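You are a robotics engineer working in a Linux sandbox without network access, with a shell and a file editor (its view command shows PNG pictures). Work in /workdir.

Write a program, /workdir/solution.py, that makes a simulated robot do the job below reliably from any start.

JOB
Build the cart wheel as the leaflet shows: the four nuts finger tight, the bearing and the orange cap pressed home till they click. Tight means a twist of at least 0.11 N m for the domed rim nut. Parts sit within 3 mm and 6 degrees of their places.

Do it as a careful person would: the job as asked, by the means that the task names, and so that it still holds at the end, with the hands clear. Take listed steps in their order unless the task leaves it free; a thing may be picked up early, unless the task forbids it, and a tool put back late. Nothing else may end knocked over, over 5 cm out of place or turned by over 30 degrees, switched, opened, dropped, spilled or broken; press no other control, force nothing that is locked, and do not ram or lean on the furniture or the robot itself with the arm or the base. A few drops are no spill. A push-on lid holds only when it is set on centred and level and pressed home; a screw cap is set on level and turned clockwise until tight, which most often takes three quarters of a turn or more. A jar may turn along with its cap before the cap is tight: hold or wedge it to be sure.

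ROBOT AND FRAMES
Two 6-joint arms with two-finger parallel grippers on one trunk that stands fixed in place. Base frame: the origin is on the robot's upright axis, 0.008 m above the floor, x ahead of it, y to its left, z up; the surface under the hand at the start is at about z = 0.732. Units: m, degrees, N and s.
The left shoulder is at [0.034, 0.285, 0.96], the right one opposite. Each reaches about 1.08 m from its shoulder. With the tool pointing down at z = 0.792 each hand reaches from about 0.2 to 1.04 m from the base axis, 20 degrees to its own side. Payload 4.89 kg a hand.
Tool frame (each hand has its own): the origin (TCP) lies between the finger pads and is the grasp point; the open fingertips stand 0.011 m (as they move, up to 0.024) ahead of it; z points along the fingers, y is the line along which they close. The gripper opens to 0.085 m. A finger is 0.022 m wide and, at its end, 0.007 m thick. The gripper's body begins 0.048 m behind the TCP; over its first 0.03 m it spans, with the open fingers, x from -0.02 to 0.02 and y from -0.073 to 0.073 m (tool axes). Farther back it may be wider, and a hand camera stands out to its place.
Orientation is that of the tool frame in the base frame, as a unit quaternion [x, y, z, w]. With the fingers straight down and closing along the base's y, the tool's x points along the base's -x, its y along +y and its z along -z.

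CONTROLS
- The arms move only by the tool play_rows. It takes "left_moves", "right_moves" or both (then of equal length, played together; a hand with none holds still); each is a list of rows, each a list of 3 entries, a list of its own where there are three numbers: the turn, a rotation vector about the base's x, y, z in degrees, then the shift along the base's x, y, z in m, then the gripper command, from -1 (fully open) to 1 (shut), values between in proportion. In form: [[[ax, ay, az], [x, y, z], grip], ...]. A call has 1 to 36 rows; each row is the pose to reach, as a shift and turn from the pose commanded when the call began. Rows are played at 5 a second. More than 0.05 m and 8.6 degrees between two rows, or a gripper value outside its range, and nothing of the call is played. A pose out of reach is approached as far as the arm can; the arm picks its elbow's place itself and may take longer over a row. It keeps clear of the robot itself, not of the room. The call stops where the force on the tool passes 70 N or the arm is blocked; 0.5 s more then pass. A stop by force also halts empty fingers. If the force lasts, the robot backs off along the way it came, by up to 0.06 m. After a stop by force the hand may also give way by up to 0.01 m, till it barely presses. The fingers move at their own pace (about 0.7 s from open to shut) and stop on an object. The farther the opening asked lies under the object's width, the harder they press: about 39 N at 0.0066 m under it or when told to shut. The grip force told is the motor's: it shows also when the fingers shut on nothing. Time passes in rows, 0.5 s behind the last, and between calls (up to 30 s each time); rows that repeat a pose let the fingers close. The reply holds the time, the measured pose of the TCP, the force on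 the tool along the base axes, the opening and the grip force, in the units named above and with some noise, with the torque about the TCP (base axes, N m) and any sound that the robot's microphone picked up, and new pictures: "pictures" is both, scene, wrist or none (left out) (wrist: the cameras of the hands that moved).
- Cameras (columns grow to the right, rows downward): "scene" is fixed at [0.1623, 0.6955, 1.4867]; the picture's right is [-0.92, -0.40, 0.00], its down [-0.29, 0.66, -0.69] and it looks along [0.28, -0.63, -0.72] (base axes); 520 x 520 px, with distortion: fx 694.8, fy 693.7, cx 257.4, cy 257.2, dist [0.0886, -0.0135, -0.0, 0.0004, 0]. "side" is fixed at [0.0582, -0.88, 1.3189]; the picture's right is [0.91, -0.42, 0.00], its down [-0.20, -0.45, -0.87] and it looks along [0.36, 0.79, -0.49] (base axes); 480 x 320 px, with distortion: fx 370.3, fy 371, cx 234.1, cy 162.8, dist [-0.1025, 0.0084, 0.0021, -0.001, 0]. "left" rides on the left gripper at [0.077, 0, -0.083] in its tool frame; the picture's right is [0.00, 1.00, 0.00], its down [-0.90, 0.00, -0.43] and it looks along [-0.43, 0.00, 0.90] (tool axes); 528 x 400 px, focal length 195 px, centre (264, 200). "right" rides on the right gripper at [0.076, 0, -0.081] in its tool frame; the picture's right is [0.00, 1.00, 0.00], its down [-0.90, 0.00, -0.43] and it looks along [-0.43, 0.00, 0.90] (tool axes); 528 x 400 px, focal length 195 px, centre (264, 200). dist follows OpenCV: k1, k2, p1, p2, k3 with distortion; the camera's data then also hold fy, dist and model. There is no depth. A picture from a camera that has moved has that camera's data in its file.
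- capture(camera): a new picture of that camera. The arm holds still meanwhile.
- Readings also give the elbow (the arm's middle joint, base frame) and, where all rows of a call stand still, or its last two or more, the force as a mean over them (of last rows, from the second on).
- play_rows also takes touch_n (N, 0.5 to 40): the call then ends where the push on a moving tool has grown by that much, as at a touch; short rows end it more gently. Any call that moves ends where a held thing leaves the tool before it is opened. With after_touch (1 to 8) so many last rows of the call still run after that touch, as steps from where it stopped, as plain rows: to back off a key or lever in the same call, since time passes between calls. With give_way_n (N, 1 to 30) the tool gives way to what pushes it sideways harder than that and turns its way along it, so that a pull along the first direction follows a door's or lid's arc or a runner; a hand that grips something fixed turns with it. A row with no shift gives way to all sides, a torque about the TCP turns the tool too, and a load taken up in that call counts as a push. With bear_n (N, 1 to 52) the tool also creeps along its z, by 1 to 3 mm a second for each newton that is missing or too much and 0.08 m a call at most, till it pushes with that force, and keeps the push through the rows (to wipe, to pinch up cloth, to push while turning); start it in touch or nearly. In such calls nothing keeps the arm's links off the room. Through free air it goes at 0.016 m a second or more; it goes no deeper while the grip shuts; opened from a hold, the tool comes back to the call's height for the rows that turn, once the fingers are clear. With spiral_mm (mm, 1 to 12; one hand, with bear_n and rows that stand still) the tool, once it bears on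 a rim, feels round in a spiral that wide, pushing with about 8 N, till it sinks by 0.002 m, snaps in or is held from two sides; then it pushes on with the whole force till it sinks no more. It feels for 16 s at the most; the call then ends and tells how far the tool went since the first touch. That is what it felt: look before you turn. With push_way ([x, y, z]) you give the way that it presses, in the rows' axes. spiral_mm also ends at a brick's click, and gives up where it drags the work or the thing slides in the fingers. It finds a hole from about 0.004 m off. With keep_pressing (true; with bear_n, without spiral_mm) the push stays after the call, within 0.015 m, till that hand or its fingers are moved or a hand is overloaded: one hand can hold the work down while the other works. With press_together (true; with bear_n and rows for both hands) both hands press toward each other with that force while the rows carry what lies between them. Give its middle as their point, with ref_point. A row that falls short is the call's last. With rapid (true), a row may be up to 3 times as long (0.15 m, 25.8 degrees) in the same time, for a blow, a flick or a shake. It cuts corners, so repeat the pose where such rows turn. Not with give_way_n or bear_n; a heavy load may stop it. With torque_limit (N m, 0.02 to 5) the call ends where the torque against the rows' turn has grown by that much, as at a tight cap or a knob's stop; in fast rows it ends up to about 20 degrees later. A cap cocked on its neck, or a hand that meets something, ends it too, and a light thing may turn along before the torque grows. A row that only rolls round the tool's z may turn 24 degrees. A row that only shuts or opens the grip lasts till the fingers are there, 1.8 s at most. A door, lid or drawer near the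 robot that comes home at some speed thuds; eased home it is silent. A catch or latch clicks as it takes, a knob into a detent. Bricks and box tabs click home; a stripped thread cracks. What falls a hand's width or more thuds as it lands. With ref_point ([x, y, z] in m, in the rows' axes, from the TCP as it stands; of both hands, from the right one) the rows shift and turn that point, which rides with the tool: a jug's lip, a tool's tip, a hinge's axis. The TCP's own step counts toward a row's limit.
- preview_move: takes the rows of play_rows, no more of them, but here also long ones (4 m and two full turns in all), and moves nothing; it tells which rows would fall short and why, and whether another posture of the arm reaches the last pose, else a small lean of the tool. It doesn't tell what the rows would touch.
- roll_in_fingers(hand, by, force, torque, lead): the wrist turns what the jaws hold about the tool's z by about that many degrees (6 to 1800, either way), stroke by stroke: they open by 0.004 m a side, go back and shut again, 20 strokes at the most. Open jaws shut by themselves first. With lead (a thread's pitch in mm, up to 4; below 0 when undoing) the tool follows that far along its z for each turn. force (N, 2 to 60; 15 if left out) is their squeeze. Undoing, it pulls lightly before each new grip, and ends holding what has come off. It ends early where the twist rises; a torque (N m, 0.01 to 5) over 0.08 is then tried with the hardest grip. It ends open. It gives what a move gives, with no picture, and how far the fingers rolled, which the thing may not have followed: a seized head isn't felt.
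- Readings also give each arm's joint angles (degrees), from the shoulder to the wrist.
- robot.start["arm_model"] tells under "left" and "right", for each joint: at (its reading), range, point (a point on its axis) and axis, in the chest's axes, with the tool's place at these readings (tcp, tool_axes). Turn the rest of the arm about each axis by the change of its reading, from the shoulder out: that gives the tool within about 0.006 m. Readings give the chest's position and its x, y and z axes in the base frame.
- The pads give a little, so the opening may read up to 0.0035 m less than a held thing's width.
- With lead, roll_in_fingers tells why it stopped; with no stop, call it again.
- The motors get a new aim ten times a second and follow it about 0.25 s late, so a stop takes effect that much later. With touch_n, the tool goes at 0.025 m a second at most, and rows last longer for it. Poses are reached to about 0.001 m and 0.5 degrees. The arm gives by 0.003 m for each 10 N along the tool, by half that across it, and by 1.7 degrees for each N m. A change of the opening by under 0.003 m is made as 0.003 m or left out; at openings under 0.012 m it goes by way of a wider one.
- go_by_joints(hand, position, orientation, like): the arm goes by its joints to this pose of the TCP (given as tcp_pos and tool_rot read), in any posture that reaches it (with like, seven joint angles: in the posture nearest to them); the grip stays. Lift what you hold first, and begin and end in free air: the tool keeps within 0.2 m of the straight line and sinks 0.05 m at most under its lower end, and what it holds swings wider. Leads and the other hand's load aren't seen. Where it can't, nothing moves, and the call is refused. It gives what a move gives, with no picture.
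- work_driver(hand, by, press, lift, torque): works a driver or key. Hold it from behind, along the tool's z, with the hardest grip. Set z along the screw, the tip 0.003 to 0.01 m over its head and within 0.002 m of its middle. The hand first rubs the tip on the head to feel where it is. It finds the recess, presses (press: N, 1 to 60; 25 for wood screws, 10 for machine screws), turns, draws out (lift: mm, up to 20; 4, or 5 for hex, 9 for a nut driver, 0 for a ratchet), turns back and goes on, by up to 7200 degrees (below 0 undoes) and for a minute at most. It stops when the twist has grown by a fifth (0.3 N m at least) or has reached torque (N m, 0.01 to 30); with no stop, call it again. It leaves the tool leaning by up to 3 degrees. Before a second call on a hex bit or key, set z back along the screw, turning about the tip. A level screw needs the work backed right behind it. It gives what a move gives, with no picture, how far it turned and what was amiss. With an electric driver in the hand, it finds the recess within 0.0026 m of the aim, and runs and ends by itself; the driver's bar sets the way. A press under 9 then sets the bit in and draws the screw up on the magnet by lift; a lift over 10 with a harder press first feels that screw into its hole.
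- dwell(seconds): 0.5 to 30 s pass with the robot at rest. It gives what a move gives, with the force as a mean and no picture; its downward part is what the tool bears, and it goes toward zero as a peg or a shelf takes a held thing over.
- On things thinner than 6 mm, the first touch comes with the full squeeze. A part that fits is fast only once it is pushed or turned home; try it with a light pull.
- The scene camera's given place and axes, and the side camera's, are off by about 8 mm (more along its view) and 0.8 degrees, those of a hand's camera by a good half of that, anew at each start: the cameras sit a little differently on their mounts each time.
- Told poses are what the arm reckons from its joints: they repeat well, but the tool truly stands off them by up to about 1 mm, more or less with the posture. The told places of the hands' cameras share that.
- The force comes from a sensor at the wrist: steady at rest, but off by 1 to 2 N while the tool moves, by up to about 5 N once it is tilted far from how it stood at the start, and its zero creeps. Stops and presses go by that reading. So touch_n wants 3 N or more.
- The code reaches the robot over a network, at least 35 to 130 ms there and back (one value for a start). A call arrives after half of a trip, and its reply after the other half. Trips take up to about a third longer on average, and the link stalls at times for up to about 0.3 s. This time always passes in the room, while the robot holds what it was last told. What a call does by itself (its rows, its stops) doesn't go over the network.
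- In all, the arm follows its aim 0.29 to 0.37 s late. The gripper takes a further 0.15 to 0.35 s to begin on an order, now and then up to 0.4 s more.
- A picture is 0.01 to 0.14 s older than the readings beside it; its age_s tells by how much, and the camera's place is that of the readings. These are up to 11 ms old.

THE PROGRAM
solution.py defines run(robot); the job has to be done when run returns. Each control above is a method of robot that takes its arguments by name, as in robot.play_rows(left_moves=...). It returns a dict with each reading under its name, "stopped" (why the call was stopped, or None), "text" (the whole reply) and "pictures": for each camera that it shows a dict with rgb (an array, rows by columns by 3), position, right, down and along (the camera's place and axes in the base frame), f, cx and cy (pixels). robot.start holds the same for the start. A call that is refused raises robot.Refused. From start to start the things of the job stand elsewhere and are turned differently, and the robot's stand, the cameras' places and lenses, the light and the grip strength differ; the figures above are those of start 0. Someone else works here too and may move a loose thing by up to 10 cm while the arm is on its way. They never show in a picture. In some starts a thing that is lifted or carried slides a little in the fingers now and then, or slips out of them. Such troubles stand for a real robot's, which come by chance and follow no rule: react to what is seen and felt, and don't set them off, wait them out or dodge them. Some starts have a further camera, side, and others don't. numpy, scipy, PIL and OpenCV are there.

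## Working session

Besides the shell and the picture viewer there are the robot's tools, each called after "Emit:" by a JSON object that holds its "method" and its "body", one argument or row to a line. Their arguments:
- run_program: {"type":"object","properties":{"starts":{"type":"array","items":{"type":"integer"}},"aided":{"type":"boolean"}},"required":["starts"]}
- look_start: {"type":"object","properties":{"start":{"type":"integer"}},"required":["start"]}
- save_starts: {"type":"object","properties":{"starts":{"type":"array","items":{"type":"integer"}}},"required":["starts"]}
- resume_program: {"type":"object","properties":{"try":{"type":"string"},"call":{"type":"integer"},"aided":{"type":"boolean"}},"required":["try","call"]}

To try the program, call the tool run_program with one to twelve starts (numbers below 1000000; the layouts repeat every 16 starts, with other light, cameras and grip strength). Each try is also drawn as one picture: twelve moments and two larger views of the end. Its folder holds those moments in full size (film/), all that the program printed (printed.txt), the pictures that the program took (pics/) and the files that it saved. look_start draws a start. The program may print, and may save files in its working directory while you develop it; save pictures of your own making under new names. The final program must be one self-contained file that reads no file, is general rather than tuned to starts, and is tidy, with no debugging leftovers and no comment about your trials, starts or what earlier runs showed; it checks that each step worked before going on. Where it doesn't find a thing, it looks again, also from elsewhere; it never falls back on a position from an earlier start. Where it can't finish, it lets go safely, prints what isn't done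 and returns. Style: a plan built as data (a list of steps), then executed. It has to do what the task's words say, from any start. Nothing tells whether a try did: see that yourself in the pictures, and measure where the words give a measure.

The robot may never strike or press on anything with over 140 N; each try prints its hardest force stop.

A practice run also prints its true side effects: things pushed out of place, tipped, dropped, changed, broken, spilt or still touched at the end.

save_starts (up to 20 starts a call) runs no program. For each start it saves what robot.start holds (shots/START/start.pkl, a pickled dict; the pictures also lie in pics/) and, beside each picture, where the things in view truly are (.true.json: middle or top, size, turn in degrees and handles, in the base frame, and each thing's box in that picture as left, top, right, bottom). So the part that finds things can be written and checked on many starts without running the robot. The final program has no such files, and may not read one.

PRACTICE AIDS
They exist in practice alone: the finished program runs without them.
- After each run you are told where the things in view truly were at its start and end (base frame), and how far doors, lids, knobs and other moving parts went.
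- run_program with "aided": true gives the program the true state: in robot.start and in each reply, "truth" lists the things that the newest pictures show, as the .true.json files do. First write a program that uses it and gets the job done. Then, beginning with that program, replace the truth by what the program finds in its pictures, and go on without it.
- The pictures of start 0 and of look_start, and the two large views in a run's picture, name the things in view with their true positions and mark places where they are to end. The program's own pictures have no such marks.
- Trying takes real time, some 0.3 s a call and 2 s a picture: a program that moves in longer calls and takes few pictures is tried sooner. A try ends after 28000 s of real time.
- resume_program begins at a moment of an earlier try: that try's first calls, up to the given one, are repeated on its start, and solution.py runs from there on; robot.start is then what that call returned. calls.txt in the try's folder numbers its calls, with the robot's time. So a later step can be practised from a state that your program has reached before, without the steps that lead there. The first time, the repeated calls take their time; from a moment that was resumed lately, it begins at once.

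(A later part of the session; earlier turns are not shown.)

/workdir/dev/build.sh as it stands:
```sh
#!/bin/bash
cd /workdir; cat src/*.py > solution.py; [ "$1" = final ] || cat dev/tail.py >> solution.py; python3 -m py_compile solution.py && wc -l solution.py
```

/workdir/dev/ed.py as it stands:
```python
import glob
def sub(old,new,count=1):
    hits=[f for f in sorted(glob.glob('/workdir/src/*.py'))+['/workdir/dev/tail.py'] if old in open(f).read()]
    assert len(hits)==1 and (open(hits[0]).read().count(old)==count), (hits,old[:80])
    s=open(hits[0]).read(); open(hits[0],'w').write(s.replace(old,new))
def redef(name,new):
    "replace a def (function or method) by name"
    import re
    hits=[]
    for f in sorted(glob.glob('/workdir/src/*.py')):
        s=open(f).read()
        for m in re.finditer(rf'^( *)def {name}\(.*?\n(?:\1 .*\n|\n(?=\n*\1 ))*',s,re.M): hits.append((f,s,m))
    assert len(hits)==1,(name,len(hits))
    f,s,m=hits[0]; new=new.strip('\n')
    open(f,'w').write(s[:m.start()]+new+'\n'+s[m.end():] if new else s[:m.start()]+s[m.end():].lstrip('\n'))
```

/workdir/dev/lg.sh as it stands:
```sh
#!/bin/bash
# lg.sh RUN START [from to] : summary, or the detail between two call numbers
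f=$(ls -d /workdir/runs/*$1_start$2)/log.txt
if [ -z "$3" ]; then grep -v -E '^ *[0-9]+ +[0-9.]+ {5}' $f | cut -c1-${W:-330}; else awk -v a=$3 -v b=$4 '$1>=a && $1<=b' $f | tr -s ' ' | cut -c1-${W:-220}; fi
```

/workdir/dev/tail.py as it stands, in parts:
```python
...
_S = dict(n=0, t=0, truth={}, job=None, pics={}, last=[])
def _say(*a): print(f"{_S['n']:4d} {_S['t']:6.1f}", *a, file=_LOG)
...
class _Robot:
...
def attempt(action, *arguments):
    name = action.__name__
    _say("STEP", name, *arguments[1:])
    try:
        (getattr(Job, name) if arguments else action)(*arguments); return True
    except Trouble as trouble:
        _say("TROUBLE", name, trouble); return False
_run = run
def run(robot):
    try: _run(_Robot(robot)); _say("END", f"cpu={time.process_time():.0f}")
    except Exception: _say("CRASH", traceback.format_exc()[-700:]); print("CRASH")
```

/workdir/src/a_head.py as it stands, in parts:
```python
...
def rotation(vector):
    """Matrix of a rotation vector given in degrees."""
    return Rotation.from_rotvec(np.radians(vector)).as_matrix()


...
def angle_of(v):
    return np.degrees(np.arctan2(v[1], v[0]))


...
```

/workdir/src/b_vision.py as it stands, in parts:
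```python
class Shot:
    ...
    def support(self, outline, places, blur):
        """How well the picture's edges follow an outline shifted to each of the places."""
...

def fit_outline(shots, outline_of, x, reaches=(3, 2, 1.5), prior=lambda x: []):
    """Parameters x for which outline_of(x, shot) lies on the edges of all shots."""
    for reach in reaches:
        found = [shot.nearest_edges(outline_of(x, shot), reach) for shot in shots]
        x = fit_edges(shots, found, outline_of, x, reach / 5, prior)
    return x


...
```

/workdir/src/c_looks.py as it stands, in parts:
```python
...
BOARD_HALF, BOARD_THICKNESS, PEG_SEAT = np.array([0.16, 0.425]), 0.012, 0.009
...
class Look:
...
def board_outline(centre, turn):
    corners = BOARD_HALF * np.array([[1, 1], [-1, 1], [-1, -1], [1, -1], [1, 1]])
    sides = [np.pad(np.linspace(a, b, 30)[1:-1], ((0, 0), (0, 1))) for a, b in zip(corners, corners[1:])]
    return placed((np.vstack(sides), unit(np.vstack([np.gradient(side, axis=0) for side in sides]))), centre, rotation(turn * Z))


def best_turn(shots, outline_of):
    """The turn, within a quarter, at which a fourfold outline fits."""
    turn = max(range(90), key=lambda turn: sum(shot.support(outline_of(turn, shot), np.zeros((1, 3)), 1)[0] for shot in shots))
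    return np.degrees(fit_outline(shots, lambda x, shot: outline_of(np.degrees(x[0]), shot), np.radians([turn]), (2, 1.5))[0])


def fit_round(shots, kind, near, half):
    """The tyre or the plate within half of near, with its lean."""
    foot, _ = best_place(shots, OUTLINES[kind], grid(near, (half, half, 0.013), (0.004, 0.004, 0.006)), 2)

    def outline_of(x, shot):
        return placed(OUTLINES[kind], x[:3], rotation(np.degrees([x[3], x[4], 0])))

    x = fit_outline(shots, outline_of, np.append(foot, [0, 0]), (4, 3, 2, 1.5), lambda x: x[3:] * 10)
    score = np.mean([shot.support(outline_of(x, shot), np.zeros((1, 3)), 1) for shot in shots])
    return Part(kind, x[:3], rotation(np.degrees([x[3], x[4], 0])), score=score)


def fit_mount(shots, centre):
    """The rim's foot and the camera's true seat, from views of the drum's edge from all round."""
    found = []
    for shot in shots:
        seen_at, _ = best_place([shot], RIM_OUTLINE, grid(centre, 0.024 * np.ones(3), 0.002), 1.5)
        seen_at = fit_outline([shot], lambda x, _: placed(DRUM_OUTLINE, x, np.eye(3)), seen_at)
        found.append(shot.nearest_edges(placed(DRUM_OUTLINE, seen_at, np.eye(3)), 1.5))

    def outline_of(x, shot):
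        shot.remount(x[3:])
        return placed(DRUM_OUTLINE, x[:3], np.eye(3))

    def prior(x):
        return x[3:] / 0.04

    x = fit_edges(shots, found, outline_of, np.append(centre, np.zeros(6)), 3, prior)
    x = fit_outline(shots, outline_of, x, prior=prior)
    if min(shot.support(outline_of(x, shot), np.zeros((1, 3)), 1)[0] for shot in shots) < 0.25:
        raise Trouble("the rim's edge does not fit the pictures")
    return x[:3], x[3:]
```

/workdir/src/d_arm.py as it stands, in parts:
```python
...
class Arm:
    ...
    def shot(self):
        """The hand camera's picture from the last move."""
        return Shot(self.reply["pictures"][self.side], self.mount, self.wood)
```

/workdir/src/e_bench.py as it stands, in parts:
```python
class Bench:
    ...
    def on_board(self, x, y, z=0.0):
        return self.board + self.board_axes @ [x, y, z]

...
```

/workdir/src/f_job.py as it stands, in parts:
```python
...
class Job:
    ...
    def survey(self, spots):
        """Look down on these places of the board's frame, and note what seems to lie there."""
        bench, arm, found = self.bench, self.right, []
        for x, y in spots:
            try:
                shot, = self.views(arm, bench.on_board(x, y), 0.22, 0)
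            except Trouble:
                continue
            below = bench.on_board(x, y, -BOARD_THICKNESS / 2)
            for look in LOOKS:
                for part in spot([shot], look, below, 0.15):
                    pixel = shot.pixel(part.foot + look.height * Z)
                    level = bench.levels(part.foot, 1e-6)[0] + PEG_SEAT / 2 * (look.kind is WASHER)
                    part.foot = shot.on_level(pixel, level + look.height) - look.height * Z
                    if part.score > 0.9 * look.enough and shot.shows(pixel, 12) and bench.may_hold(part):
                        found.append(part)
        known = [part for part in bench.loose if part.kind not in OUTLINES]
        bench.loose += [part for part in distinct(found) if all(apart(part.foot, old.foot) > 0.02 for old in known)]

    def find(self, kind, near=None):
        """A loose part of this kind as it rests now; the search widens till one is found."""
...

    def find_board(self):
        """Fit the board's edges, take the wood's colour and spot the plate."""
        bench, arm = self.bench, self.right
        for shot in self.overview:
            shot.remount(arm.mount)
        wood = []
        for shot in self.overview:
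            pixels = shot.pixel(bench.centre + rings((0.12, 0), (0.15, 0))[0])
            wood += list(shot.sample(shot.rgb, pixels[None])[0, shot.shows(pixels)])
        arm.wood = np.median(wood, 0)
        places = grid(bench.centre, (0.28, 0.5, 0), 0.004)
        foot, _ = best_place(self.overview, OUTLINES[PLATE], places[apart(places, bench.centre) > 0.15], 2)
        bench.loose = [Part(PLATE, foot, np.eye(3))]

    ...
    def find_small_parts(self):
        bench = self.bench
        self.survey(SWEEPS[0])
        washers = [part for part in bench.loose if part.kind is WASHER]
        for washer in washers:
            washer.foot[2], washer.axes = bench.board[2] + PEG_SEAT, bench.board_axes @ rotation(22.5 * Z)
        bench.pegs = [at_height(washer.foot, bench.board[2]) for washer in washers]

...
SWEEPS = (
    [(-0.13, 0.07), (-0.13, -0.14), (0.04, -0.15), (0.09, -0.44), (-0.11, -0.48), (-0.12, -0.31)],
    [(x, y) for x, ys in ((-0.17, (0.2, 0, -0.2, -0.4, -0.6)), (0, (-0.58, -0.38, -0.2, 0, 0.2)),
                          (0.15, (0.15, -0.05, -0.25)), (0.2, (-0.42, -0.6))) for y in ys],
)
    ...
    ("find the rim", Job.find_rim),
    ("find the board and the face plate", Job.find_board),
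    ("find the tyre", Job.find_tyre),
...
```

```bash
cd /workdir/dev; python3 - <<'EOF'
from ed import *
sub("""        bench, arm, found = self.bench, self.right, []
""","""        bench, arm, found, shots = self.bench, self.right, [], []
""")
sub("""            below = bench.on_board(x, y, -BOARD_THICKNESS / 2)
""","""            shots.append(shot)
            below = bench.on_board(x, y, -BOARD_THICKNESS / 2)
""")
sub("""> 0.02 for old in known)]
""","""> 0.02 for old in known)]
        return shots
""")
sub("""        self.survey(SWEEPS[0])
""","""        shots = self.survey(SWEEPS[0])
        turns = angle_of(bench.board_axes[:, 0]) + np.arange(-1.2, 1.25, 0.1)
        bench.board_axes = rotation(max(turns, key=lambda turn: agreement(shots, lambda _: board_outline(bench.board, turn))) * Z)
""")
sub('''def fit_outline(''','''def agreement(shots, outline_of):
    """How well the shots' edges follow an outline, on average."""
    return np.mean([shot.support(outline_of(shot), np.zeros((1, 3)), 1) for shot in shots])


def fit_outline(''')
sub("sum(shot.support(outline_of(turn, shot), np.zeros((1, 3)), 1)[0] for shot in shots))","agreement(shots, lambda shot: outline_of(turn, shot)))")
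sub("np.mean([shot.support(outline_of(x, shot), np.zeros((1, 3)), 1) for shot in shots])","agreement(shots, lambda shot: outline_of(x, shot))")
sub("min(shot.support(outline_of(x, shot), np.zeros((1, 3)), 1)[0] for shot in shots)","min(agreement([shot], lambda shot: outline_of(x, shot)) for shot in shots)")
sub('''    def find_board(self):
        """Fit the board's edges, take the wood's colour and spot the plate."""''','''    def find_plate(self):
        """Take the wood's colour and spot the plate in the first pictures."""''')
sub('("find the board and the face plate", Job.find_board)','("find the face plate", Job.find_plate)')
sub('''    try: _run(_Robot(robot)); _say("END", f"cpu={time.process_time():.0f}")''','''    try: _run(_Robot(robot)); _say("END", f"cpu={time.process_time():.0f}"); print(*_S.get("tr", []))''')
sub('''_say("TROUBLE", name, trouble); return False''','''_say("TROUBLE", name, trouble); _S.setdefault("tr", []).append(f"{_S['n']}:" + str(trouble).replace("the ", "")[:34] + ";"); return False''')
EOF
./build.sh
```

```text
1389 solution.py
```

Emit:
{"method": "run_program", "body": {
  "starts": [112,114,115,116,117,118,119,121],
  "aided": true
}}

```text
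start 112: the program ran to its end; ended at 1180 s after 666 calls; force stops 11, the hardest at 151 N; side effects: none; picture: runs/026_start112/film.png
truly, at the start (base frame, m): flat-free tyre middle [0.442, 0.24, 0.786], turned 180.0 degrees; rim face plate middle [0.493, -0.259, 0.767], turned -68.0 degrees; bearing spacer tube middle [0.558, -0.4, 0.781], turned -3.0 degrees; rim washer middle [0.292, 0.085, 0.77], turned -88.0 degrees; rim washer middle [0.294, 0.023, 0.77], turned -88.0 degrees; rim washer middle [0.296, -0.039, 0.77], turned -88.0 degrees; rim washer middle [0.298, -0.101, 0.77], turned -88.0 degrees; wheel bearing middle [0.565, -0.452, 0.76], turned -81.0 degrees; hub dust cap middle [0.384, -0.435, 0.766], turned 38.0 degrees; domed rim nut middle [0.253, -0.152, 0.754], turned -94.0 degrees; domed rim nut middle [0.301, -0.39, 0.766], turned 109.0 degrees; domed rim nut middle [0.327, -0.178, 0.766], turned 1.0 degrees; domed rim nut middle [0.34, -0.358, 0.766], turned -19.0 degrees; wheel rim middle [0.423, -0.016, 0.798], turned -88.0 degrees; cart wheel leaflet middle [0.771, -0.018, 0.88], turned -94.0 degrees; cart wheel kit board middle [0.423, -0.016, 0.764], turned -88.0 degrees
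truly, at the end (base frame, m): flat-free tyre middle [0.423, -0.015, 0.789], turned 105.0 degrees; rim face plate middle [0.423, -0.016, 0.823], turned -88.0 degrees; bearing spacer tube middle [0.423, -0.016, 0.803], turned 0.0 degrees; rim washer middle [0.46, 0.023, 0.82], turned -164.0 degrees; rim washer middle [0.463, -0.053, 0.82], turned 17.0 degrees; rim washer middle [0.387, -0.056, 0.82], turned -72.0 degrees; rim washer middle [0.385, 0.021, 0.82], turned -163.0 degrees; wheel bearing middle [0.424, -0.016, 0.831], turned -95.0 degrees; hub dust cap middle [0.424, -0.016, 0.836], turned 68.0 degrees; domed rim nut middle [0.387, -0.056, 0.829], turned 62.0 degrees; domed rim nut middle [0.463, -0.053, 0.829], turned -4.0 degrees; domed rim nut middle [0.461, 0.023, 0.829], turned 63.0 degrees; domed rim nut middle [0.384, 0.021, 0.829], turned 4.0 degrees
The wheel is built.
175:fingers did not get washer; 225:fingers did not get washer; 276:washer slipped out of fingers; 293:washer slipped out of fingers;

start 114: the program ran to its end; ended at 1368 s after 828 calls; force stops 0; side effects: none; picture: runs/026_start114/film.png
truly, at the start (base frame, m): flat-free tyre middle [0.452, 0.233, 0.774], turned 84.0 degrees; rim face plate middle [0.604, -0.318, 0.754], turned -69.0 degrees; bearing spacer tube middle [0.578, -0.518, 0.757], turned -68.0 degrees; rim washer middle [0.406, 0.028, 0.757], turned -89.0 degrees; rim washer middle [0.407, -0.034, 0.757], turned -89.0 degrees; rim washer middle [0.409, -0.096, 0.757], turned -89.0 degrees; rim washer middle [0.41, -0.158, 0.757], turned -89.0 degrees; wheel bearing middle [0.673, -0.562, 0.742], turned 57.0 degrees; hub dust cap middle [0.432, -0.404, 0.753], turned 1.0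 degrees; domed rim nut middle [0.411, -0.216, 0.754], turned 147.0 degrees; domed rim nut middle [0.44, -0.485, 0.754], turned -9.0 degrees; domed rim nut middle [0.414, -0.261, 0.754], turned -142.0 degrees; domed rim nut middle [0.39, -0.474, 0.754], turned 96.0 degrees; wheel rim middle [0.536, -0.074, 0.785], turned -89.0 degrees; cart wheel leaflet middle [0.867, 0.062, 0.868], turned -100.0 degrees; cart wheel kit board middle [0.536, -0.074, 0.751], turned -89.0 degrees
truly, at the end (base frame, m): flat-free tyre middle [0.537, -0.074, 0.777], turned 9.0 degrees; rim face plate middle [0.536, -0.074, 0.81], turned -88.0 degrees; bearing spacer tube middle [0.536, -0.073, 0.791], turned -53.0 degrees; rim washer middle [0.497, -0.037, 0.807], turned -74.0 degrees; rim washer middle [0.576, -0.111, 0.807], turned -113.0 degrees; rim washer middle [0.499, -0.114, 0.807], turned -45.0 degrees; rim washer middle [0.574, -0.035, 0.807], turned -74.0 degrees; wheel bearing middle [0.536, -0.074, 0.819], turned 83.0 degrees; hub dust cap middle [0.536, -0.074, 0.824], turned 16.0 degrees; domed rim nut middle [0.573, -0.035, 0.817], turned -6.0 degrees; domed rim nut middle [0.497, -0.037, 0.817], turned -3.0 degrees; domed rim nut middle [0.499, -0.113, 0.817], turned -7.0 degrees; domed rim nut middle [0.576, -0.111, 0.817], turned -14.0 degrees
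The wheel is built.
170:washer slipped out of fingers; 217:washer slipped out of fingers; 247:washer slipped out of fingers; 299:no washer is to be seen; 343:no washer is to be seen; 400:washer slipped out of fingers; 656:nut slipped out of fingers;

start 115: the program ran to its end; ended at 1166 s after 652 calls; force stops 0; side effects: none; picture: runs/026_start115/film.png
truly, at the start (base frame, m): flat-free tyre middle [0.718, 0.361, 0.788], turned -125.0 degrees; rim face plate middle [0.843, -0.206, 0.769], turned -64.0 degrees; bearing spacer tube middle [0.896, -0.357, 0.783], turned 171.0 degrees; rim washer middle [0.619, 0.123, 0.772], turned -84.0 degrees; rim washer middle [0.625, 0.062, 0.772], turned -84.0 degrees; rim washer middle [0.632, 0.0, 0.772], turned -84.0 degrees; rim washer middle [0.638, -0.062, 0.772], turned -84.0 degrees; wheel bearing middle [0.926, -0.442, 0.756], turned -141.0 degrees; hub dust cap middle [0.719, -0.486, 0.756], turned 11.0 degrees; domed rim nut middle [0.589, -0.112, 0.756], turned -145.0 degrees; domed rim nut middle [0.859, -0.438, 0.756], turned -41.0 degrees; domed rim nut middle [0.699, -0.089, 0.768], turned -173.0 degrees; domed rim nut middle [0.674, -0.368, 0.768], turned -83.0 degrees; wheel rim middle [0.757, 0.031, 0.8], turned -84.0 degrees; cart wheel kit board middle [0.757, 0.031, 0.766], turned -84.0 degrees
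truly, at the end (base frame, m): flat-free tyre middle [0.756, 0.032, 0.791], turned 146.0 degrees; rim face plate middle [0.757, 0.032, 0.825], turned -85.0 degrees; bearing spacer tube middle [0.757, 0.031, 0.805], turned -167.0 degrees; rim washer middle [0.715, 0.066, 0.822], turned -100.0 degrees; rim washer middle [0.722, -0.01, 0.822], turned -90.0 degrees; rim washer middle [0.798, -0.003, 0.822], turned -137.0 degrees; rim washer middle [0.791, 0.073, 0.822], turned -71.0 degrees; wheel bearing middle [0.757, 0.032, 0.833], turned -123.0 degrees; hub dust cap middle [0.757, 0.032, 0.838], turned 41.0 degrees; domed rim nut middle [0.791, 0.073, 0.831], turned 112.0 degrees; domed rim nut middle [0.799, -0.003, 0.831], turned 48.0 degrees; domed rim nut middle [0.723, -0.01, 0.831], turned -10.0 degrees; domed rim nut middle [0.715, 0.066, 0.831], turned 56.0 degrees
The wheel is built.
188:washer slipped out of fingers; 201:washer slipped out of fingers; 220:washer slipped out of fingers; 268:washer slipped out of fingers;

start 116: the program ran to its end; ended at 641 s after 429 calls; force stops 1, the hardest at 102 N; side effects: none; picture: runs/026_start116/film.png
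truly, at the start (base frame, m): flat-free tyre middle [0.553, 0.12, 0.778], turned 71.0 degrees; rim face plate middle [0.5, -0.388, 0.759], turned -77.0 degrees; bearing spacer tube middle [0.519, -0.607, 0.75], turned -4.0 degrees; rim washer middle [0.354, -0.018, 0.762], turned -97.0 degrees; rim washer middle [0.346, -0.079, 0.762], turned -97.0 degrees; rim washer middle [0.339, -0.141, 0.762], turned -97.0 degrees; rim washer middle [0.331, -0.202, 0.762], turned -97.0 degrees; wheel bearing middle [0.394, -0.568, 0.753], turned 93.0 degrees; hub dust cap middle [0.266, -0.49, 0.758], turned -130.0 degrees; domed rim nut middle [0.308, -0.261, 0.758], turned 87.0 degrees; domed rim nut middle [0.506, -0.536, 0.758], turned 126.0 degrees; domed rim nut middle [0.358, -0.247, 0.758], turned 100.0 degrees; domed rim nut middle [0.346, -0.415, 0.758], turned -137.0 degrees; wheel rim middle [0.468, -0.137, 0.79], turned -97.0 degrees; cart wheel kit board middle [0.468, -0.137, 0.756], turned -97.0 degrees; cart wheel leaflet middle [0.792, -0.233, 0.873], turned -101.0 degrees
truly, at the end (base frame, m): flat-free tyre middle [0.469, -0.137, 0.781], turned -33.0 degrees; rim face plate middle [0.468, -0.137, 0.815], turned -97.0 degrees; bearing spacer tube middle [0.519, -0.607, 0.75], turned -4.0 degrees; rim washer middle [0.51, -0.104, 0.812], turned -37.0 degrees; rim washer middle [0.425, -0.17, 0.812], turned -67.0 degrees; rim washer middle [0.501, -0.18, 0.812], turned -102.0 degrees; rim washer middle [0.434, -0.095, 0.812], turned -158.0 degrees; wheel bearing middle [0.394, -0.568, 0.753], turned 93.0 degrees; hub dust cap middle [0.266, -0.49, 0.758], turned -130.0 degrees; domed rim nut middle [0.322, -0.34, 0.758], turned 15.0 degrees; domed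 rim nut middle [0.506, -0.536, 0.758], turned 126.0 degrees; domed rim nut middle [0.367, -0.487, 0.758], turned 128.0 degrees; domed rim nut middle [0.346, -0.415, 0.758], turned -137.0 degrees
Not done: screw on nut 1; screw on nut 2; screw on nut 3; screw on nut 4; measure the hub; put in the spacer tube; press in the bearing; press on the cap; take the hands clear
195:washer slipped out of fingers; 285:washer slipped out of fingers; 322:right hand fell short of its aim; 342:right hand fell short of its aim; 362:right hand fell short of its aim; 382:right hand fell short of its aim; 402:right hand fell short of its aim; 421:right hand fell short of its aim;

start 117: the program ran to its end; ended at 490 s after 316 calls; force stops 1, the hardest at 70 N; side effects: none; picture: runs/026_start117/film.png
truly, at the start (base frame, m): flat-free tyre middle [0.453, 0.375, 0.782], turned 133.0 degrees; rim face plate middle [0.503, -0.206, 0.763], turned -72.0 degrees; bearing spacer tube middle [0.33, -0.264, 0.777], turned -105.0 degrees; rim washer middle [0.327, 0.151, 0.766], turned -92.0 degrees; rim washer middle [0.325, 0.089, 0.766], turned -92.0 degrees; rim washer middle [0.322, 0.027, 0.766], turned -92.0 degrees; rim washer middle [0.32, -0.035, 0.766], turned -92.0 degrees; wheel bearing middle [0.564, -0.386, 0.763], turned 156.0 degrees; hub dust cap middle [0.468, -0.458, 0.75], turned -4.0 degrees; domed rim nut middle [0.372, -0.108, 0.763], turned 156.0 degrees; domed rim nut middle [0.383, -0.431, 0.751], turned -46.0 degrees; domed rim nut middle [0.279, 0.121, 0.751], turned -170.0 degrees; domed rim nut middle [0.33, -0.203, 0.763], turned -107.0 degrees; cart wheel leaflet middle [0.799, -0.021, 0.877], turned -108.0 degrees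; wheel rim middle [0.451, 0.041, 0.794], turned -92.0 degrees; cart wheel kit board middle [0.451, 0.041, 0.76], turned -92.0 degrees
truly, at the end (base frame, m): flat-free tyre middle [0.451, 0.041, 0.785], turned 27.0 degrees; rim face plate middle [0.451, 0.042, 0.819], turned -92.0 degrees; bearing spacer tube middle [0.33, -0.264, 0.777], turned -105.0 degrees; rim washer middle [0.414, 0.082, 0.816], turned -78.0 degrees; rim washer middle [0.558, 0.197, 0.757], turned -93.0 degrees; rim washer middle [0.34, 0.218, 0.757], turned -101.0 degrees; rim washer middle [0.49, 0.078, 0.816], turned -78.0 degrees; wheel bearing middle [0.565, -0.386, 0.763], turned 156.0 degrees; hub dust cap middle [0.468, -0.458, 0.75], turned -4.0 degrees; domed rim nut middle [0.372, -0.107, 0.763], turned 156.0 degrees; domed rim nut middle [0.383, -0.431, 0.751], turned -46.0 degrees; domed rim nut middle [0.279, 0.121, 0.751], turned -170.0 degrees; domed rim nut middle [0.33, -0.203, 0.763], turned -107.0 degrees
Not done: put on washer 3; put on washer 4; measure the studs; screw on nut 1; screw on nut 2; screw on nut 3; screw on nut 4; measure the hub; put in the spacer tube; press in the bearing; press on the cap; take the hands clear
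169:washer slipped out of fingers; 218:washer slipped out of fingers; 231:washer slipped out of fingers; 269:washer slipped out of fingers; 297:washer slipped out of fingers; 312:washer slipped out of fingers;

start 118: the program ran to its end; ended at 1232 s after 713 calls; force stops 0; side effects: none; picture: runs/026_start118/film.png
truly, at the start (base frame, m): flat-free tyre middle [0.535, 0.349, 0.785], turned 33.0 degrees; rim face plate middle [0.542, -0.257, 0.766], turned -99.0 degrees; bearing spacer tube middle [0.351, -0.239, 0.78], turned 88.0 degrees; rim washer middle [0.378, 0.158, 0.769], turned -96.0 degrees; rim washer middle [0.372, 0.096, 0.769], turned -96.0 degrees; rim washer middle [0.365, 0.034, 0.769], turned -96.0 degrees; rim washer middle [0.359, -0.027, 0.769], turned -96.0 degrees; wheel bearing middle [0.402, -0.457, 0.753], turned -162.0 degrees; hub dust cap middle [0.543, -0.399, 0.762], turned -112.0 degrees; domed rim nut middle [0.33, 0.136, 0.753], turned -158.0 degrees; domed rim nut middle [0.369, -0.278, 0.765], turned 39.0 degrees; domed rim nut middle [0.298, -0.167, 0.753], turned -178.0 degrees; domed rim nut middle [0.33, -0.307, 0.765], turned -147.0 degrees; cart wheel leaflet middle [0.8, -0.094, 0.879], turned -88.0 degrees; wheel rim middle [0.495, 0.04, 0.797], turned -96.0 degrees; cart wheel kit board middle [0.495, 0.04, 0.763], turned -96.0 degrees
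truly, at the end (base frame, m): flat-free tyre middle [0.495, 0.04, 0.788], turned -72.0 degrees; rim face plate middle [0.494, 0.039, 0.822], turned -96.0 degrees; bearing spacer tube middle [0.495, 0.039, 0.802], turned 97.0 degrees; rim washer middle [0.536, 0.073, 0.819], turned -156.0 degrees; rim washer middle [0.528, -0.002, 0.819], turned -23.0 degrees; rim washer middle [0.452, 0.006, 0.819], turned -81.0 degrees; rim washer middle [0.46, 0.082, 0.819], turned -156.0 degrees; wheel bearing middle [0.494, 0.04, 0.83], turned -146.0 degrees; hub dust cap middle [0.494, 0.04, 0.836], turned -113.0 degrees; domed rim nut middle [0.536, 0.074, 0.828], turned 30.0 degrees; domed rim nut middle [0.46, 0.081, 0.828], turned 8.0 degrees; domed rim nut middle [0.453, 0.005, 0.828], turned 66.0 degrees; domed rim nut middle [0.529, -0.002, 0.828], turned 117.0 degrees
The wheel is built.
171:washer slipped out of fingers; 190:washer slipped out of fingers; 554:nut slipped out of fingers;

start 119: the program ran to its end; ended at 851 s after 598 calls; force stops 0; side effects: none; picture: runs/026_start119/film.png
truly, at the start (base frame, m): flat-free tyre middle [0.625, 0.294, 0.788], turned -84.0 degrees; rim face plate middle [0.649, -0.245, 0.769], turned 5.0 degrees; bearing spacer tube middle [0.681, -0.401, 0.783], turned -54.0 degrees; rim washer middle [0.442, 0.118, 0.772], turned -91.0 degrees; rim washer middle [0.442, 0.056, 0.772], turned -91.0 degrees; rim washer middle [0.441, -0.006, 0.772], turned -91.0 degrees; rim washer middle [0.44, -0.068, 0.772], turned -91.0 degrees; wheel bearing middle [0.412, -0.4, 0.768], turned 178.0 degrees; hub dust cap middle [0.464, -0.325, 0.768], turned -19.0 degrees; domed rim nut middle [0.472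, -0.182, 0.768], turned -173.0 degrees; domed rim nut middle [0.442, -0.495, 0.756], turned 32.0 degrees; domed rim nut middle [0.393, -0.187, 0.756], turned -106.0 degrees; domed rim nut middle [0.641, -0.376, 0.768], turned -150.0 degrees; wheel rim middle [0.569, 0.012, 0.8], turned -91.0 degrees; cart wheel kit board middle [0.569, 0.012, 0.766], turned -91.0 degrees
truly, at the end (base frame, m): flat-free tyre middle [0.569, 0.012, 0.791], turned -174.0 degrees; rim face plate middle [0.57, 0.012, 0.825], turned -1.0 degrees; bearing spacer tube middle [0.681, -0.401, 0.783], turned -54.0 degrees; rim washer middle [0.532, 0.051, 0.822], turned -75.0 degrees; rim washer middle [0.45, 0.367, 0.763], turned -86.0 degrees; rim washer middle [0.531, -0.026, 0.822], turned 157.0 degrees; rim washer middle [0.608, 0.05, 0.822], turned -77.0 degrees; wheel bearing middle [0.412, -0.4, 0.768], turned 178.0 degrees; hub dust cap middle [0.464, -0.325, 0.768], turned -19.0 degrees; domed rim nut middle [0.472, -0.182, 0.768], turned -173.0 degrees; domed rim nut middle [0.442, -0.495, 0.756], turned 32.0 degrees; domed rim nut middle [0.393, -0.187, 0.756], turned -106.0 degrees; domed rim nut middle [0.641, -0.376, 0.768], turned -150.0 degrees
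Not done: put on washer 4; measure the studs; screw on nut 1; screw on nut 2; screw on nut 3; screw on nut 4; measure the hub; put in the spacer tube; press in the bearing; press on the cap; take the hands clear
176:washer slipped out of fingers; 202:washer slipped out of fingers; 228:washer slipped out of fingers; 249:washer slipped out of fingers; 262:washer slipped out of fingers; 352:no washer is to be seen; 396:no washer is to be seen; 446:no washer is to be seen; 496:no washer is to be seen; 546:no washer is to be seen; 596:no washer is to be seen;

start 121: the program ran to its end; ended at 1169 s after 663 calls; force stops 0; side effects: none; picture: runs/026_start121/film.png
truly, at the start (base frame, m): flat-free tyre middle [0.463, 0.343, 0.784], turned -66.0 degrees; rim face plate middle [0.599, -0.233, 0.764], turned -66.0 degrees; bearing spacer tube middle [0.689, -0.444, 0.766], turned 76.0 degrees; rim washer middle [0.385, 0.103, 0.767], turned -86.0 degrees; rim washer middle [0.389, 0.041, 0.767], turned -86.0 degrees; rim washer middle [0.393, -0.021, 0.767], turned -86.0 degrees; rim washer middle [0.398, -0.083, 0.767], turned -86.0 degrees; wheel bearing middle [0.599, -0.454, 0.752], turned -94.0 degrees; hub dust cap middle [0.391, -0.256, 0.763], turned 66.0 degrees; domed rim nut middle [0.446, -0.162, 0.764], turned -11.0 degrees; domed rim nut middle [0.449, -0.239, 0.764], turned 78.0 degrees; domed rim nut middle [0.457, -0.108, 0.764], turned -44.0 degrees; domed rim nut middle [0.528, -0.486, 0.752], turned -58.0 degrees; wheel rim middle [0.52, 0.007, 0.795], turned -86.0 degrees; cart wheel leaflet middle [0.811, 0.112, 0.878], turned -88.0 degrees; cart wheel kit board middle [0.52, 0.007, 0.761], turned -86.0 degrees
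truly, at the end (base frame, m): flat-free tyre middle [0.52, 0.007, 0.786], turned -171.0 degrees; rim face plate middle [0.52, 0.008, 0.82], turned -86.0 degrees; bearing spacer tube middle [0.519, 0.008, 0.8], turned 92.0 degrees; rim washer middle [0.484, -0.034, 0.817], turned 169.0 degrees; rim washer middle [0.56, -0.028, 0.817], turned -113.0 degrees; rim washer middle [0.479, 0.043, 0.817], turned -146.0 degrees; wheel bearing middle [0.52, 0.007, 0.829], turned -47.0 degrees; hub dust cap middle [0.52, 0.007, 0.834], turned 52.0 degrees; domed rim nut middle [0.555, 0.048, 0.827], turned 2.0 degrees; domed rim nut middle [0.484, -0.033, 0.827], turned -2.0 degrees; domed rim nut middle [0.479, 0.043, 0.827], turned 6.0 degrees; domed rim nut middle [0.56, -0.028, 0.827], turned -6.0 degrees
The wheel is built.
195:washer slipped out of fingers; 215:washer slipped out of fingers; 234:washer slipped out of fingers;
```

```bash
cd /workdir; for s in 112 116 117; do grep -h "passed" runs/026_start$s/log.txt | tr -s ' ' | sed 's/the force on the tool passed its limit//' | cut -c1-150; done; W=170 dev/lg.sh 026 116 318 322; grep -h -B1 "TROUBLE fit_washer the washer sl" runs/026*/log.txt | grep -v -E "TROUBLE|^--" | tr -s ' ' | sed -E 's/F .*w=/w=/' | cut -d' ' -f4- | cut -c1-95 | head -24
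```

```text
 168 282.0 grip<pinch_lightly r 1 [-119.1 -240.1 25.1] F [ 1. -0. 2.] Tz=0.0 w=21.1/8  at 104 N 
 190 313.0 grip<pinch_lightly r 1 [-118.4 -241.6 24.6] F [-1. 1. 5.] Tz=0.01 w=22.1/0  at 75 N ( 
 195 318.7 grip<pinch_lightly r 1 [-119.1 -240. 25. ] F [-2. -1. 0.] Tz=-0.01 w=21.1/10  at 151 N 
 196 319.3 grip<pinch_lightly r 1 [-118.3 -240. 24.4] F [ 5. -2. 3.] Tz=-0.06 w=21.1/9  at 112 N 
 197 319.9 move<pinch_lightly r 1 [-117.7 -240. 25.1] F [1. 0. 1.] Tz=0.03 w=21.1/9  at 86 N ( 
 200 323.4 grip<pinch_lightly r 1 [-117.9 -239.4 24.4] F [ 5. -1. 2.] Tz=0.02 w=21.1/8  at 123 N 
 201 324.2 grip<pinch_lightly r 1 [-117.9 -239.5 24.1] F [ 0. 0. -1.] Tz=-0.01 w=27.5/0  at 91 N ( 
 210 336.8 grip<pinch_lightly r 1 [-117.8 -239.7 24.5] F [-1. -1. 19.] Tz=0.16 w=21.1/8  at 135 N 
 211 337.4 grip<pinch_lightly r 1 [-117.5 -239.6 24.2] F [-3. 0. 18.] Tz=-0.02 w=24.1/1  at 70 N ( 
 220 351.1 grip<pinch_lightly r 1 [-117.5 -240.3 24.7] F [-1. -0. 0.] Tz=0.05 w=21.8/0  at 99 N ( 
 235 371.2 grip<pinch_lightly r 1 [-116.9 -240.3 24.7] F [ 0. -1. -1.] Tz=0.01 w=21.1/3  at 70 N ( 
 266 410.1 grip<pinch_lightly r 1 [-101.3 -200. 24.6] F [2. 0. 2.] Tz=-0.01 w=21.6/0  at 102 N 
 281 440.6 grip<pinch_lightly r 1 [-120.4 180.6 24.7] F [ 1. -0. -0.] Tz=0.03 w=22.8/0  at 70 N ( 
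 318 488.8 grip<take r 1 [-137. -142.1 25.2] F [-0. 0. 0.] Tz=0.01 w=15.1/47 
 319 490.1 move<rise r 3 [-137.2 -142.1 33.9] F [ 0. 0. -1.] Tz=-0.03 w=15.1/47 held[-0. -0. -0.4] tilt=90 
 320 490.1 preview right hand would fall short: row 6, 7 (row 6: the arm would meet the robot's body; short by 0.013 m and 57.0 degrees; another post
 322 493.2 glide<travel r 31 [-125. -173.4 53.6] F [-0. 0. -0.] Tz=-0.02 w=15.1/47 held[ 0.1 0. -0.2] tilt=106 right hand out of reach, approached as far as th 
 322 493.2 TROUBLE fit_nut the right hand fell short of its aim
 322 493.2 STEP recover
move<rise r 7 [-119.7 380. 29.5] w=23.5/0 held[0.1 0. 4.4] tilt=0 
lower<park r 6 [-127.1 104.8 34. ] w=23.5/0 held[-0. -0.4 -0.1] tilt=0 
move<rise r 7 [ 80.2 179.8 29.3] w=22.8/0 held[-0.1 0. 6. ] tilt=0 
move<rise r 7 [119.8 259.6 29.4] w=21.7/0 held[ 0.1 -0.6 6.1] tilt=0 
glide<travel r 15 [-127.4 104.8 44.8] w=19.8/0 held[-111. 0.7 -37.3] tilt=0 
glide<travel r 15 [-126.6 105.4 45.4] w=22.0/0 held[-0.5 -0.4 0.1] tilt=0 
move<rise r 7 [-120.2 180.9 29.6] w=22.4/0 held[-0.7 0.1 4.6] tilt=0 
move<rise r 7 [-120.4 181.6 29.6] w=21.6/0 held[ 0.4 -0.3 4.6] tilt=0 
move<rise r 7 [-120.9 181.8 29.7] w=21.6/0 held[-0.5 -0.1 4.7] tilt=0 
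move<rise r 7 [-120.1 -179. 25.8] w=21.6/0 held[-0. -0.7 0.8] tilt=0 the held thing left the to
move<rise r 7 [-120.4 181. 29.2] w=21.6/0 held[0.1 0.4 5.2] tilt=0 
glide<settle_at r 3 [-128.9 -81. 44.5] w=21.3/0 held[1.6 0.1 0.5] tilt=0 
move<rise r 7 [-120.1 179.3 29.5] w=21.8/0 held[0.3 0.9 5.8] tilt=0 
move<rise r 7 [-120.2 179.3 30. ] w=21.8/0 held[0.5 0.4 6.3] tilt=0 
move<rise r 7 [-120.9 179.3 29.6] w=21.8/0 held[ 0. -0.1 5.9] tilt=0 
move<rise r 7 [-120.8 178.7 29.4] w=22.4/0 held[-0.4 0.4 5.7] tilt=0 
move<rise r 7 [-120.3 179.3 29.6] w=22.8/0 held[0.4 0.5 5.9] tilt=0 
glide<travel r 13 [-123.6 149.8 55. ] w=22.8/0 held[-22.5 -4.4 31.4] tilt=0 the held thing left
glide<travel r 11 [-128.4 104.7 45.2] w=23.8/0 held[27.4 46.3 20.8] tilt=0 
move<rise r 7 [-120. -159.9 29.6] w=21.5/0 held[ 0.2 -0.1 5. ] tilt=0 
glide<travel r 13 [-128.2 104.5 45. ] w=21.5/0 held[-41.4 -62. 21.5] tilt=0 
glide<travel r 14 [-129.4 105.1 45.3] w=22.9/0 held[-39.7 -62.4 21.9] tilt=0 
glide<travel r 12 [-127.8 105.2 45.5] w=22.9/0 held[-45.2 -45.9 22.2] tilt=0 
move<rise r 7 [-127.3 170. 29.5] w=23.5/0 held[0.5 0.7 5.9] tilt=0 
```

```bash
cd /workdir && wc -l src/* && cat src/a_head.py src/d_arm.py
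```

```text
   59 src/a_head.py
  118 src/b_vision.py
  241 src/c_looks.py
  147 src/d_arm.py
   68 src/e_bench.py
  679 src/f_job.py
 1312 total
import functools
import itertools
from dataclasses import dataclass, replace

import cv2
import numpy as np
from scipy.ndimage import map_coordinates
from scipy.optimize import least_squares
from scipy.spatial.transform import Rotation

X, Y, Z = np.eye(3)
DOWN = np.diag([-1.0, 1.0, -1.0])


def unit(v):
    return v / (np.linalg.norm(v, axis=-1, keepdims=True) + 1e-12)


def rotation(vector):
    """Matrix of a rotation vector given in degrees."""
    return Rotation.from_rotvec(np.radians(vector)).as_matrix()


def rotvec(matrix):
    return np.degrees(Rotation.from_matrix(matrix).as_rotvec())


def swing(a, b):
    """Rotation vector of the shortest turn that takes direction a to direction b."""
    normal = np.cross(a, b)
    return unit(normal) * np.degrees(np.arctan2(np.linalg.norm(normal), a @ b))


def heading(degrees):
    a = np.radians(degrees)
    return np.stack([np.cos(a), np.sin(a), np.zeros_like(a)], -1)


def angle_of(v):
    return np.degrees(np.arctan2(v[1], v[0]))


def wrap(degrees, period=360):
    return (degrees + period / 2) % period - period / 2


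def apart(a, b):
    """Level distance."""
    return np.linalg.norm((np.asarray(a) - b)[..., :2], axis=-1)


def at_height(point, z):
    return np.array([point[0], point[1], z])


def grid(centre, half, step):
    """Points of a box grid around centre."""
    axes = [np.arange(-int(h / s), int(h / s) + 1) * s for h, s in np.broadcast(half, step)]
    return centre + np.stack(np.meshgrid(*axes, indexing="ij"), -1).reshape(-1, 3)


class Trouble(Exception):
    """Something did not work out; the step may be tried again."""


FULL_OPENING, GIVE = 0.085, 0.00045
CAMERA = np.array([0.076, 0.0, -0.082])


def fingertip(opening):
    """How far the fingertips stand ahead of the TCP."""
    return np.sqrt(0.0575 ** 2 - (opening / 2 - 0.0055) ** 2) - 0.033


def hand_points(opening, shut_to=None):
    """Points on the outside of the hand (tool frame), with the room its fingers sweep as they shut."""
    half, inner = opening / 2, (shut_to or opening) / 2
    end = fingertip(2 * inner)
    patches = [(-0.011, 0.011, inner, half + 0.007, end), (-0.011, 0.011, half, half + 0.011, end - 0.018),
               (-0.014, 0.014, half, half + 0.018, end - 0.035), (-0.02, 0.02, half, half + 0.031, end - 0.052),
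               (-0.02, 0.02, 0, 0.063 + 0.12 * opening, -0.05), (-0.04, 0.1, 0, 0.036, -0.074),
               (-0.054, -0.04, 0, 0.025, -0.088), (-0.06, 0.06, 0.06, 0.06, -0.2)]
    return np.array([(x, side * y, z) for x0, x1, y0, y1, z in patches for side in (-1, 1)
                     for x in np.linspace(x0, x1, int((x1 - x0) / 0.015) + 2)
                     for y in np.linspace(y0, y1, int((y1 - y0) / 0.015) + 2)])


class Arm:
    """One arm, moved through poses that are given in the base frame as (place, axes)."""

    def __init__(self, robot, side):
        self.robot, self.side = robot, side
        self.base = np.array(robot.start["arm_model"][side]["point"][0])
        self.mount, self.wood, self.load = np.zeros(6), None, None
        self.read(robot.start)
        self.aim, self.opening = (self.place, self.axes), min(self.width, FULL_OPENING)

    def read(self, reply):
        self.reply = reply
        self.place, self.force, self.torque, self.width, self.squeeze = (
            np.array(reply[f"{self.side}_{name}"])
            for name in ("tcp_pos", "wrist_force", "wrist_torque", "grip_width", "grasp_force"))
        self.axes = Rotation.from_quat(reply[f"{self.side}_tool_rot"]).as_matrix()

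    def facing(self, place, axes=DOWN):
        """Heading of the arm's plane with the tool at this pose."""
        wrist = place - 0.242 * axes[:, 2]
        offset = np.degrees(np.arcsin(min(1, 0.134 / apart(wrist, self.base))))
        return angle_of(wrist - self.base) + np.sign(self.base[1]) * offset

    def lean_and_roll(self, place, axes):
        """The tool's lean from straight down, and its roll from the middle of the wrist's range."""
        lean = swing(-Z, axes[:, 2])
        return lean, wrap(angle_of(-rotation(-lean) @ axes[:, 0]) - self.facing(place, axes))

    def line(self, start, end, step, turn):
        """Poses from start to end that keep the wrist's roll inside its range."""
        (lean0, roll0), (lean1, roll1) = self.lean_and_roll(*start), self.lean_and_roll(*end)
        yaw0, yaw1 = roll0 + self.facing(*start), roll1 + self.facing(*end)
        count = int(max(np.linalg.norm(end[0] - start[0]) / step,
                        (np.linalg.norm(lean1 - lean0) + abs(yaw1 - yaw0)) / turn)) + 1
        return [(start[0] + k * (end[0] - start[0]),
                 rotation(lean0 + k * (lean1 - lean0)) @ rotation((yaw0 + k * (yaw1 - yaw0)) * Z) @ DOWN)
                for k in np.arange(1, count + 1) / count]

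    def rows(self, poses):
        grip = float(np.clip(1 - 2 * self.opening / FULL_OPENING, -1, 1))
        rows, last = [], np.zeros(3)
        for place, axes in poses:
            turn = rotvec(axes @ self.aim[1].T)
            last = min(turn, turn - 360 * unit(turn), key=lambda turn: np.linalg.norm(turn - last))
            rows.append([last.tolist(), (place - self.aim[0]).tolist(), grip])
        return {f"{self.side}_moves": rows}

    def reaches(self, poses):
        way = []
        for start, end in zip([self.aim] + poses, poses):
            way += self.line(start, end, 0.25, 60)
        try:
            return "every row is in reach" in self.robot.preview_move(**self.rows(way))["text"]
        except self.robot.Refused:
            return False

    def play(self, poses, **options):
        """Go through the poses; tells whether a touch or a twist stopped the hand."""
        while poses:
            batch, poses = poses[:36], poses[36:]
            try:
                self.read(self.robot.play_rows(**self.rows(batch), **options))
            except self.robot.Refused as refusal:
                raise Trouble(f"a move was refused: {refusal}")
            stopped = self.reply["stopped"]
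            pushed_to = self.place if stopped else self.place - GIVE * self.force[2] * Z, self.axes
            short = "out of reach" in self.reply["text"] or np.linalg.norm(pushed_to[0] - batch[-1][0]) > 0.012
            self.aim = pushed_to if stopped or short or "bear_n" in options else batch[-1]
            if self.load and not self.holds(self.load):
                raise Trouble(f"the {self.load.part.kind.name} slipped out of the fingers")
            if stopped and "left the tool" not in stopped:
                return True
            if stopped:
                poses = self.resumed(batch) + poses
            elif short and "bear_n" not in options:
                raise Trouble(f"the {self.side} hand fell short of its aim")
        return False

    def resumed(self, poses):
        """The rest of a move that was cut short because the fingers came off something they had touched."""
        lengths = [np.linalg.norm(place - self.place) + np.linalg.norm(axes - self.axes) / 10 for place, axes in poses]
        rest = poses[int(np.argmin(lengths)):]
        return self.line(self.aim, rest[0], 0.02, 8) + rest[1:]

    def glide(self, poses, **options):
        """Go through free air and come to rest; the next move makes up for what is then amiss."""
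        if self.play(poses + poses[-1:] * 2, rapid=True, **options):
            raise Trouble(f"the {self.side} hand was stopped on its way")
        self.aim = self.place, self.axes

    def move(self, place, axes=None, step=0.02, turn=8, **options):
        return self.play(self.line(self.aim, (place, self.aim[1] if axes is None else axes), step, turn), **options)

    def rise(self, by, step=0.02):
        self.move(self.aim[0] + by * Z, step=step)

    def lower(self, place, axes, beyond=0.004, force=4):
        """Go down to place, and slowly a little beyond, until the tool touches; tells whether it did."""
        near, poses = self.aim, []
        if near[0][2] > place[2] + 0.003:
            near = place + 0.002 * Z, axes
            poses = self.line(self.aim, near, 0.004, 4)
        return self.play(poses + self.line(near, (place - beyond * Z, axes), 0.0015, 4), touch_n=force)

    def grip(self, opening):
        self.opening = opening
        self.play([self.aim])

    def holds(self, grasp):
        least, most = grasp.part.kind.widths
        return least < self.width < most and self.squeeze > (0.35 if grasp.light else 4)

    def let_go(self, opening):
        self.load = None
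        self.grip(opening)

    def shot(self):
        """The hand camera's picture from the last move."""
        return Shot(self.reply["pictures"][self.side], self.mount, self.wood)
```

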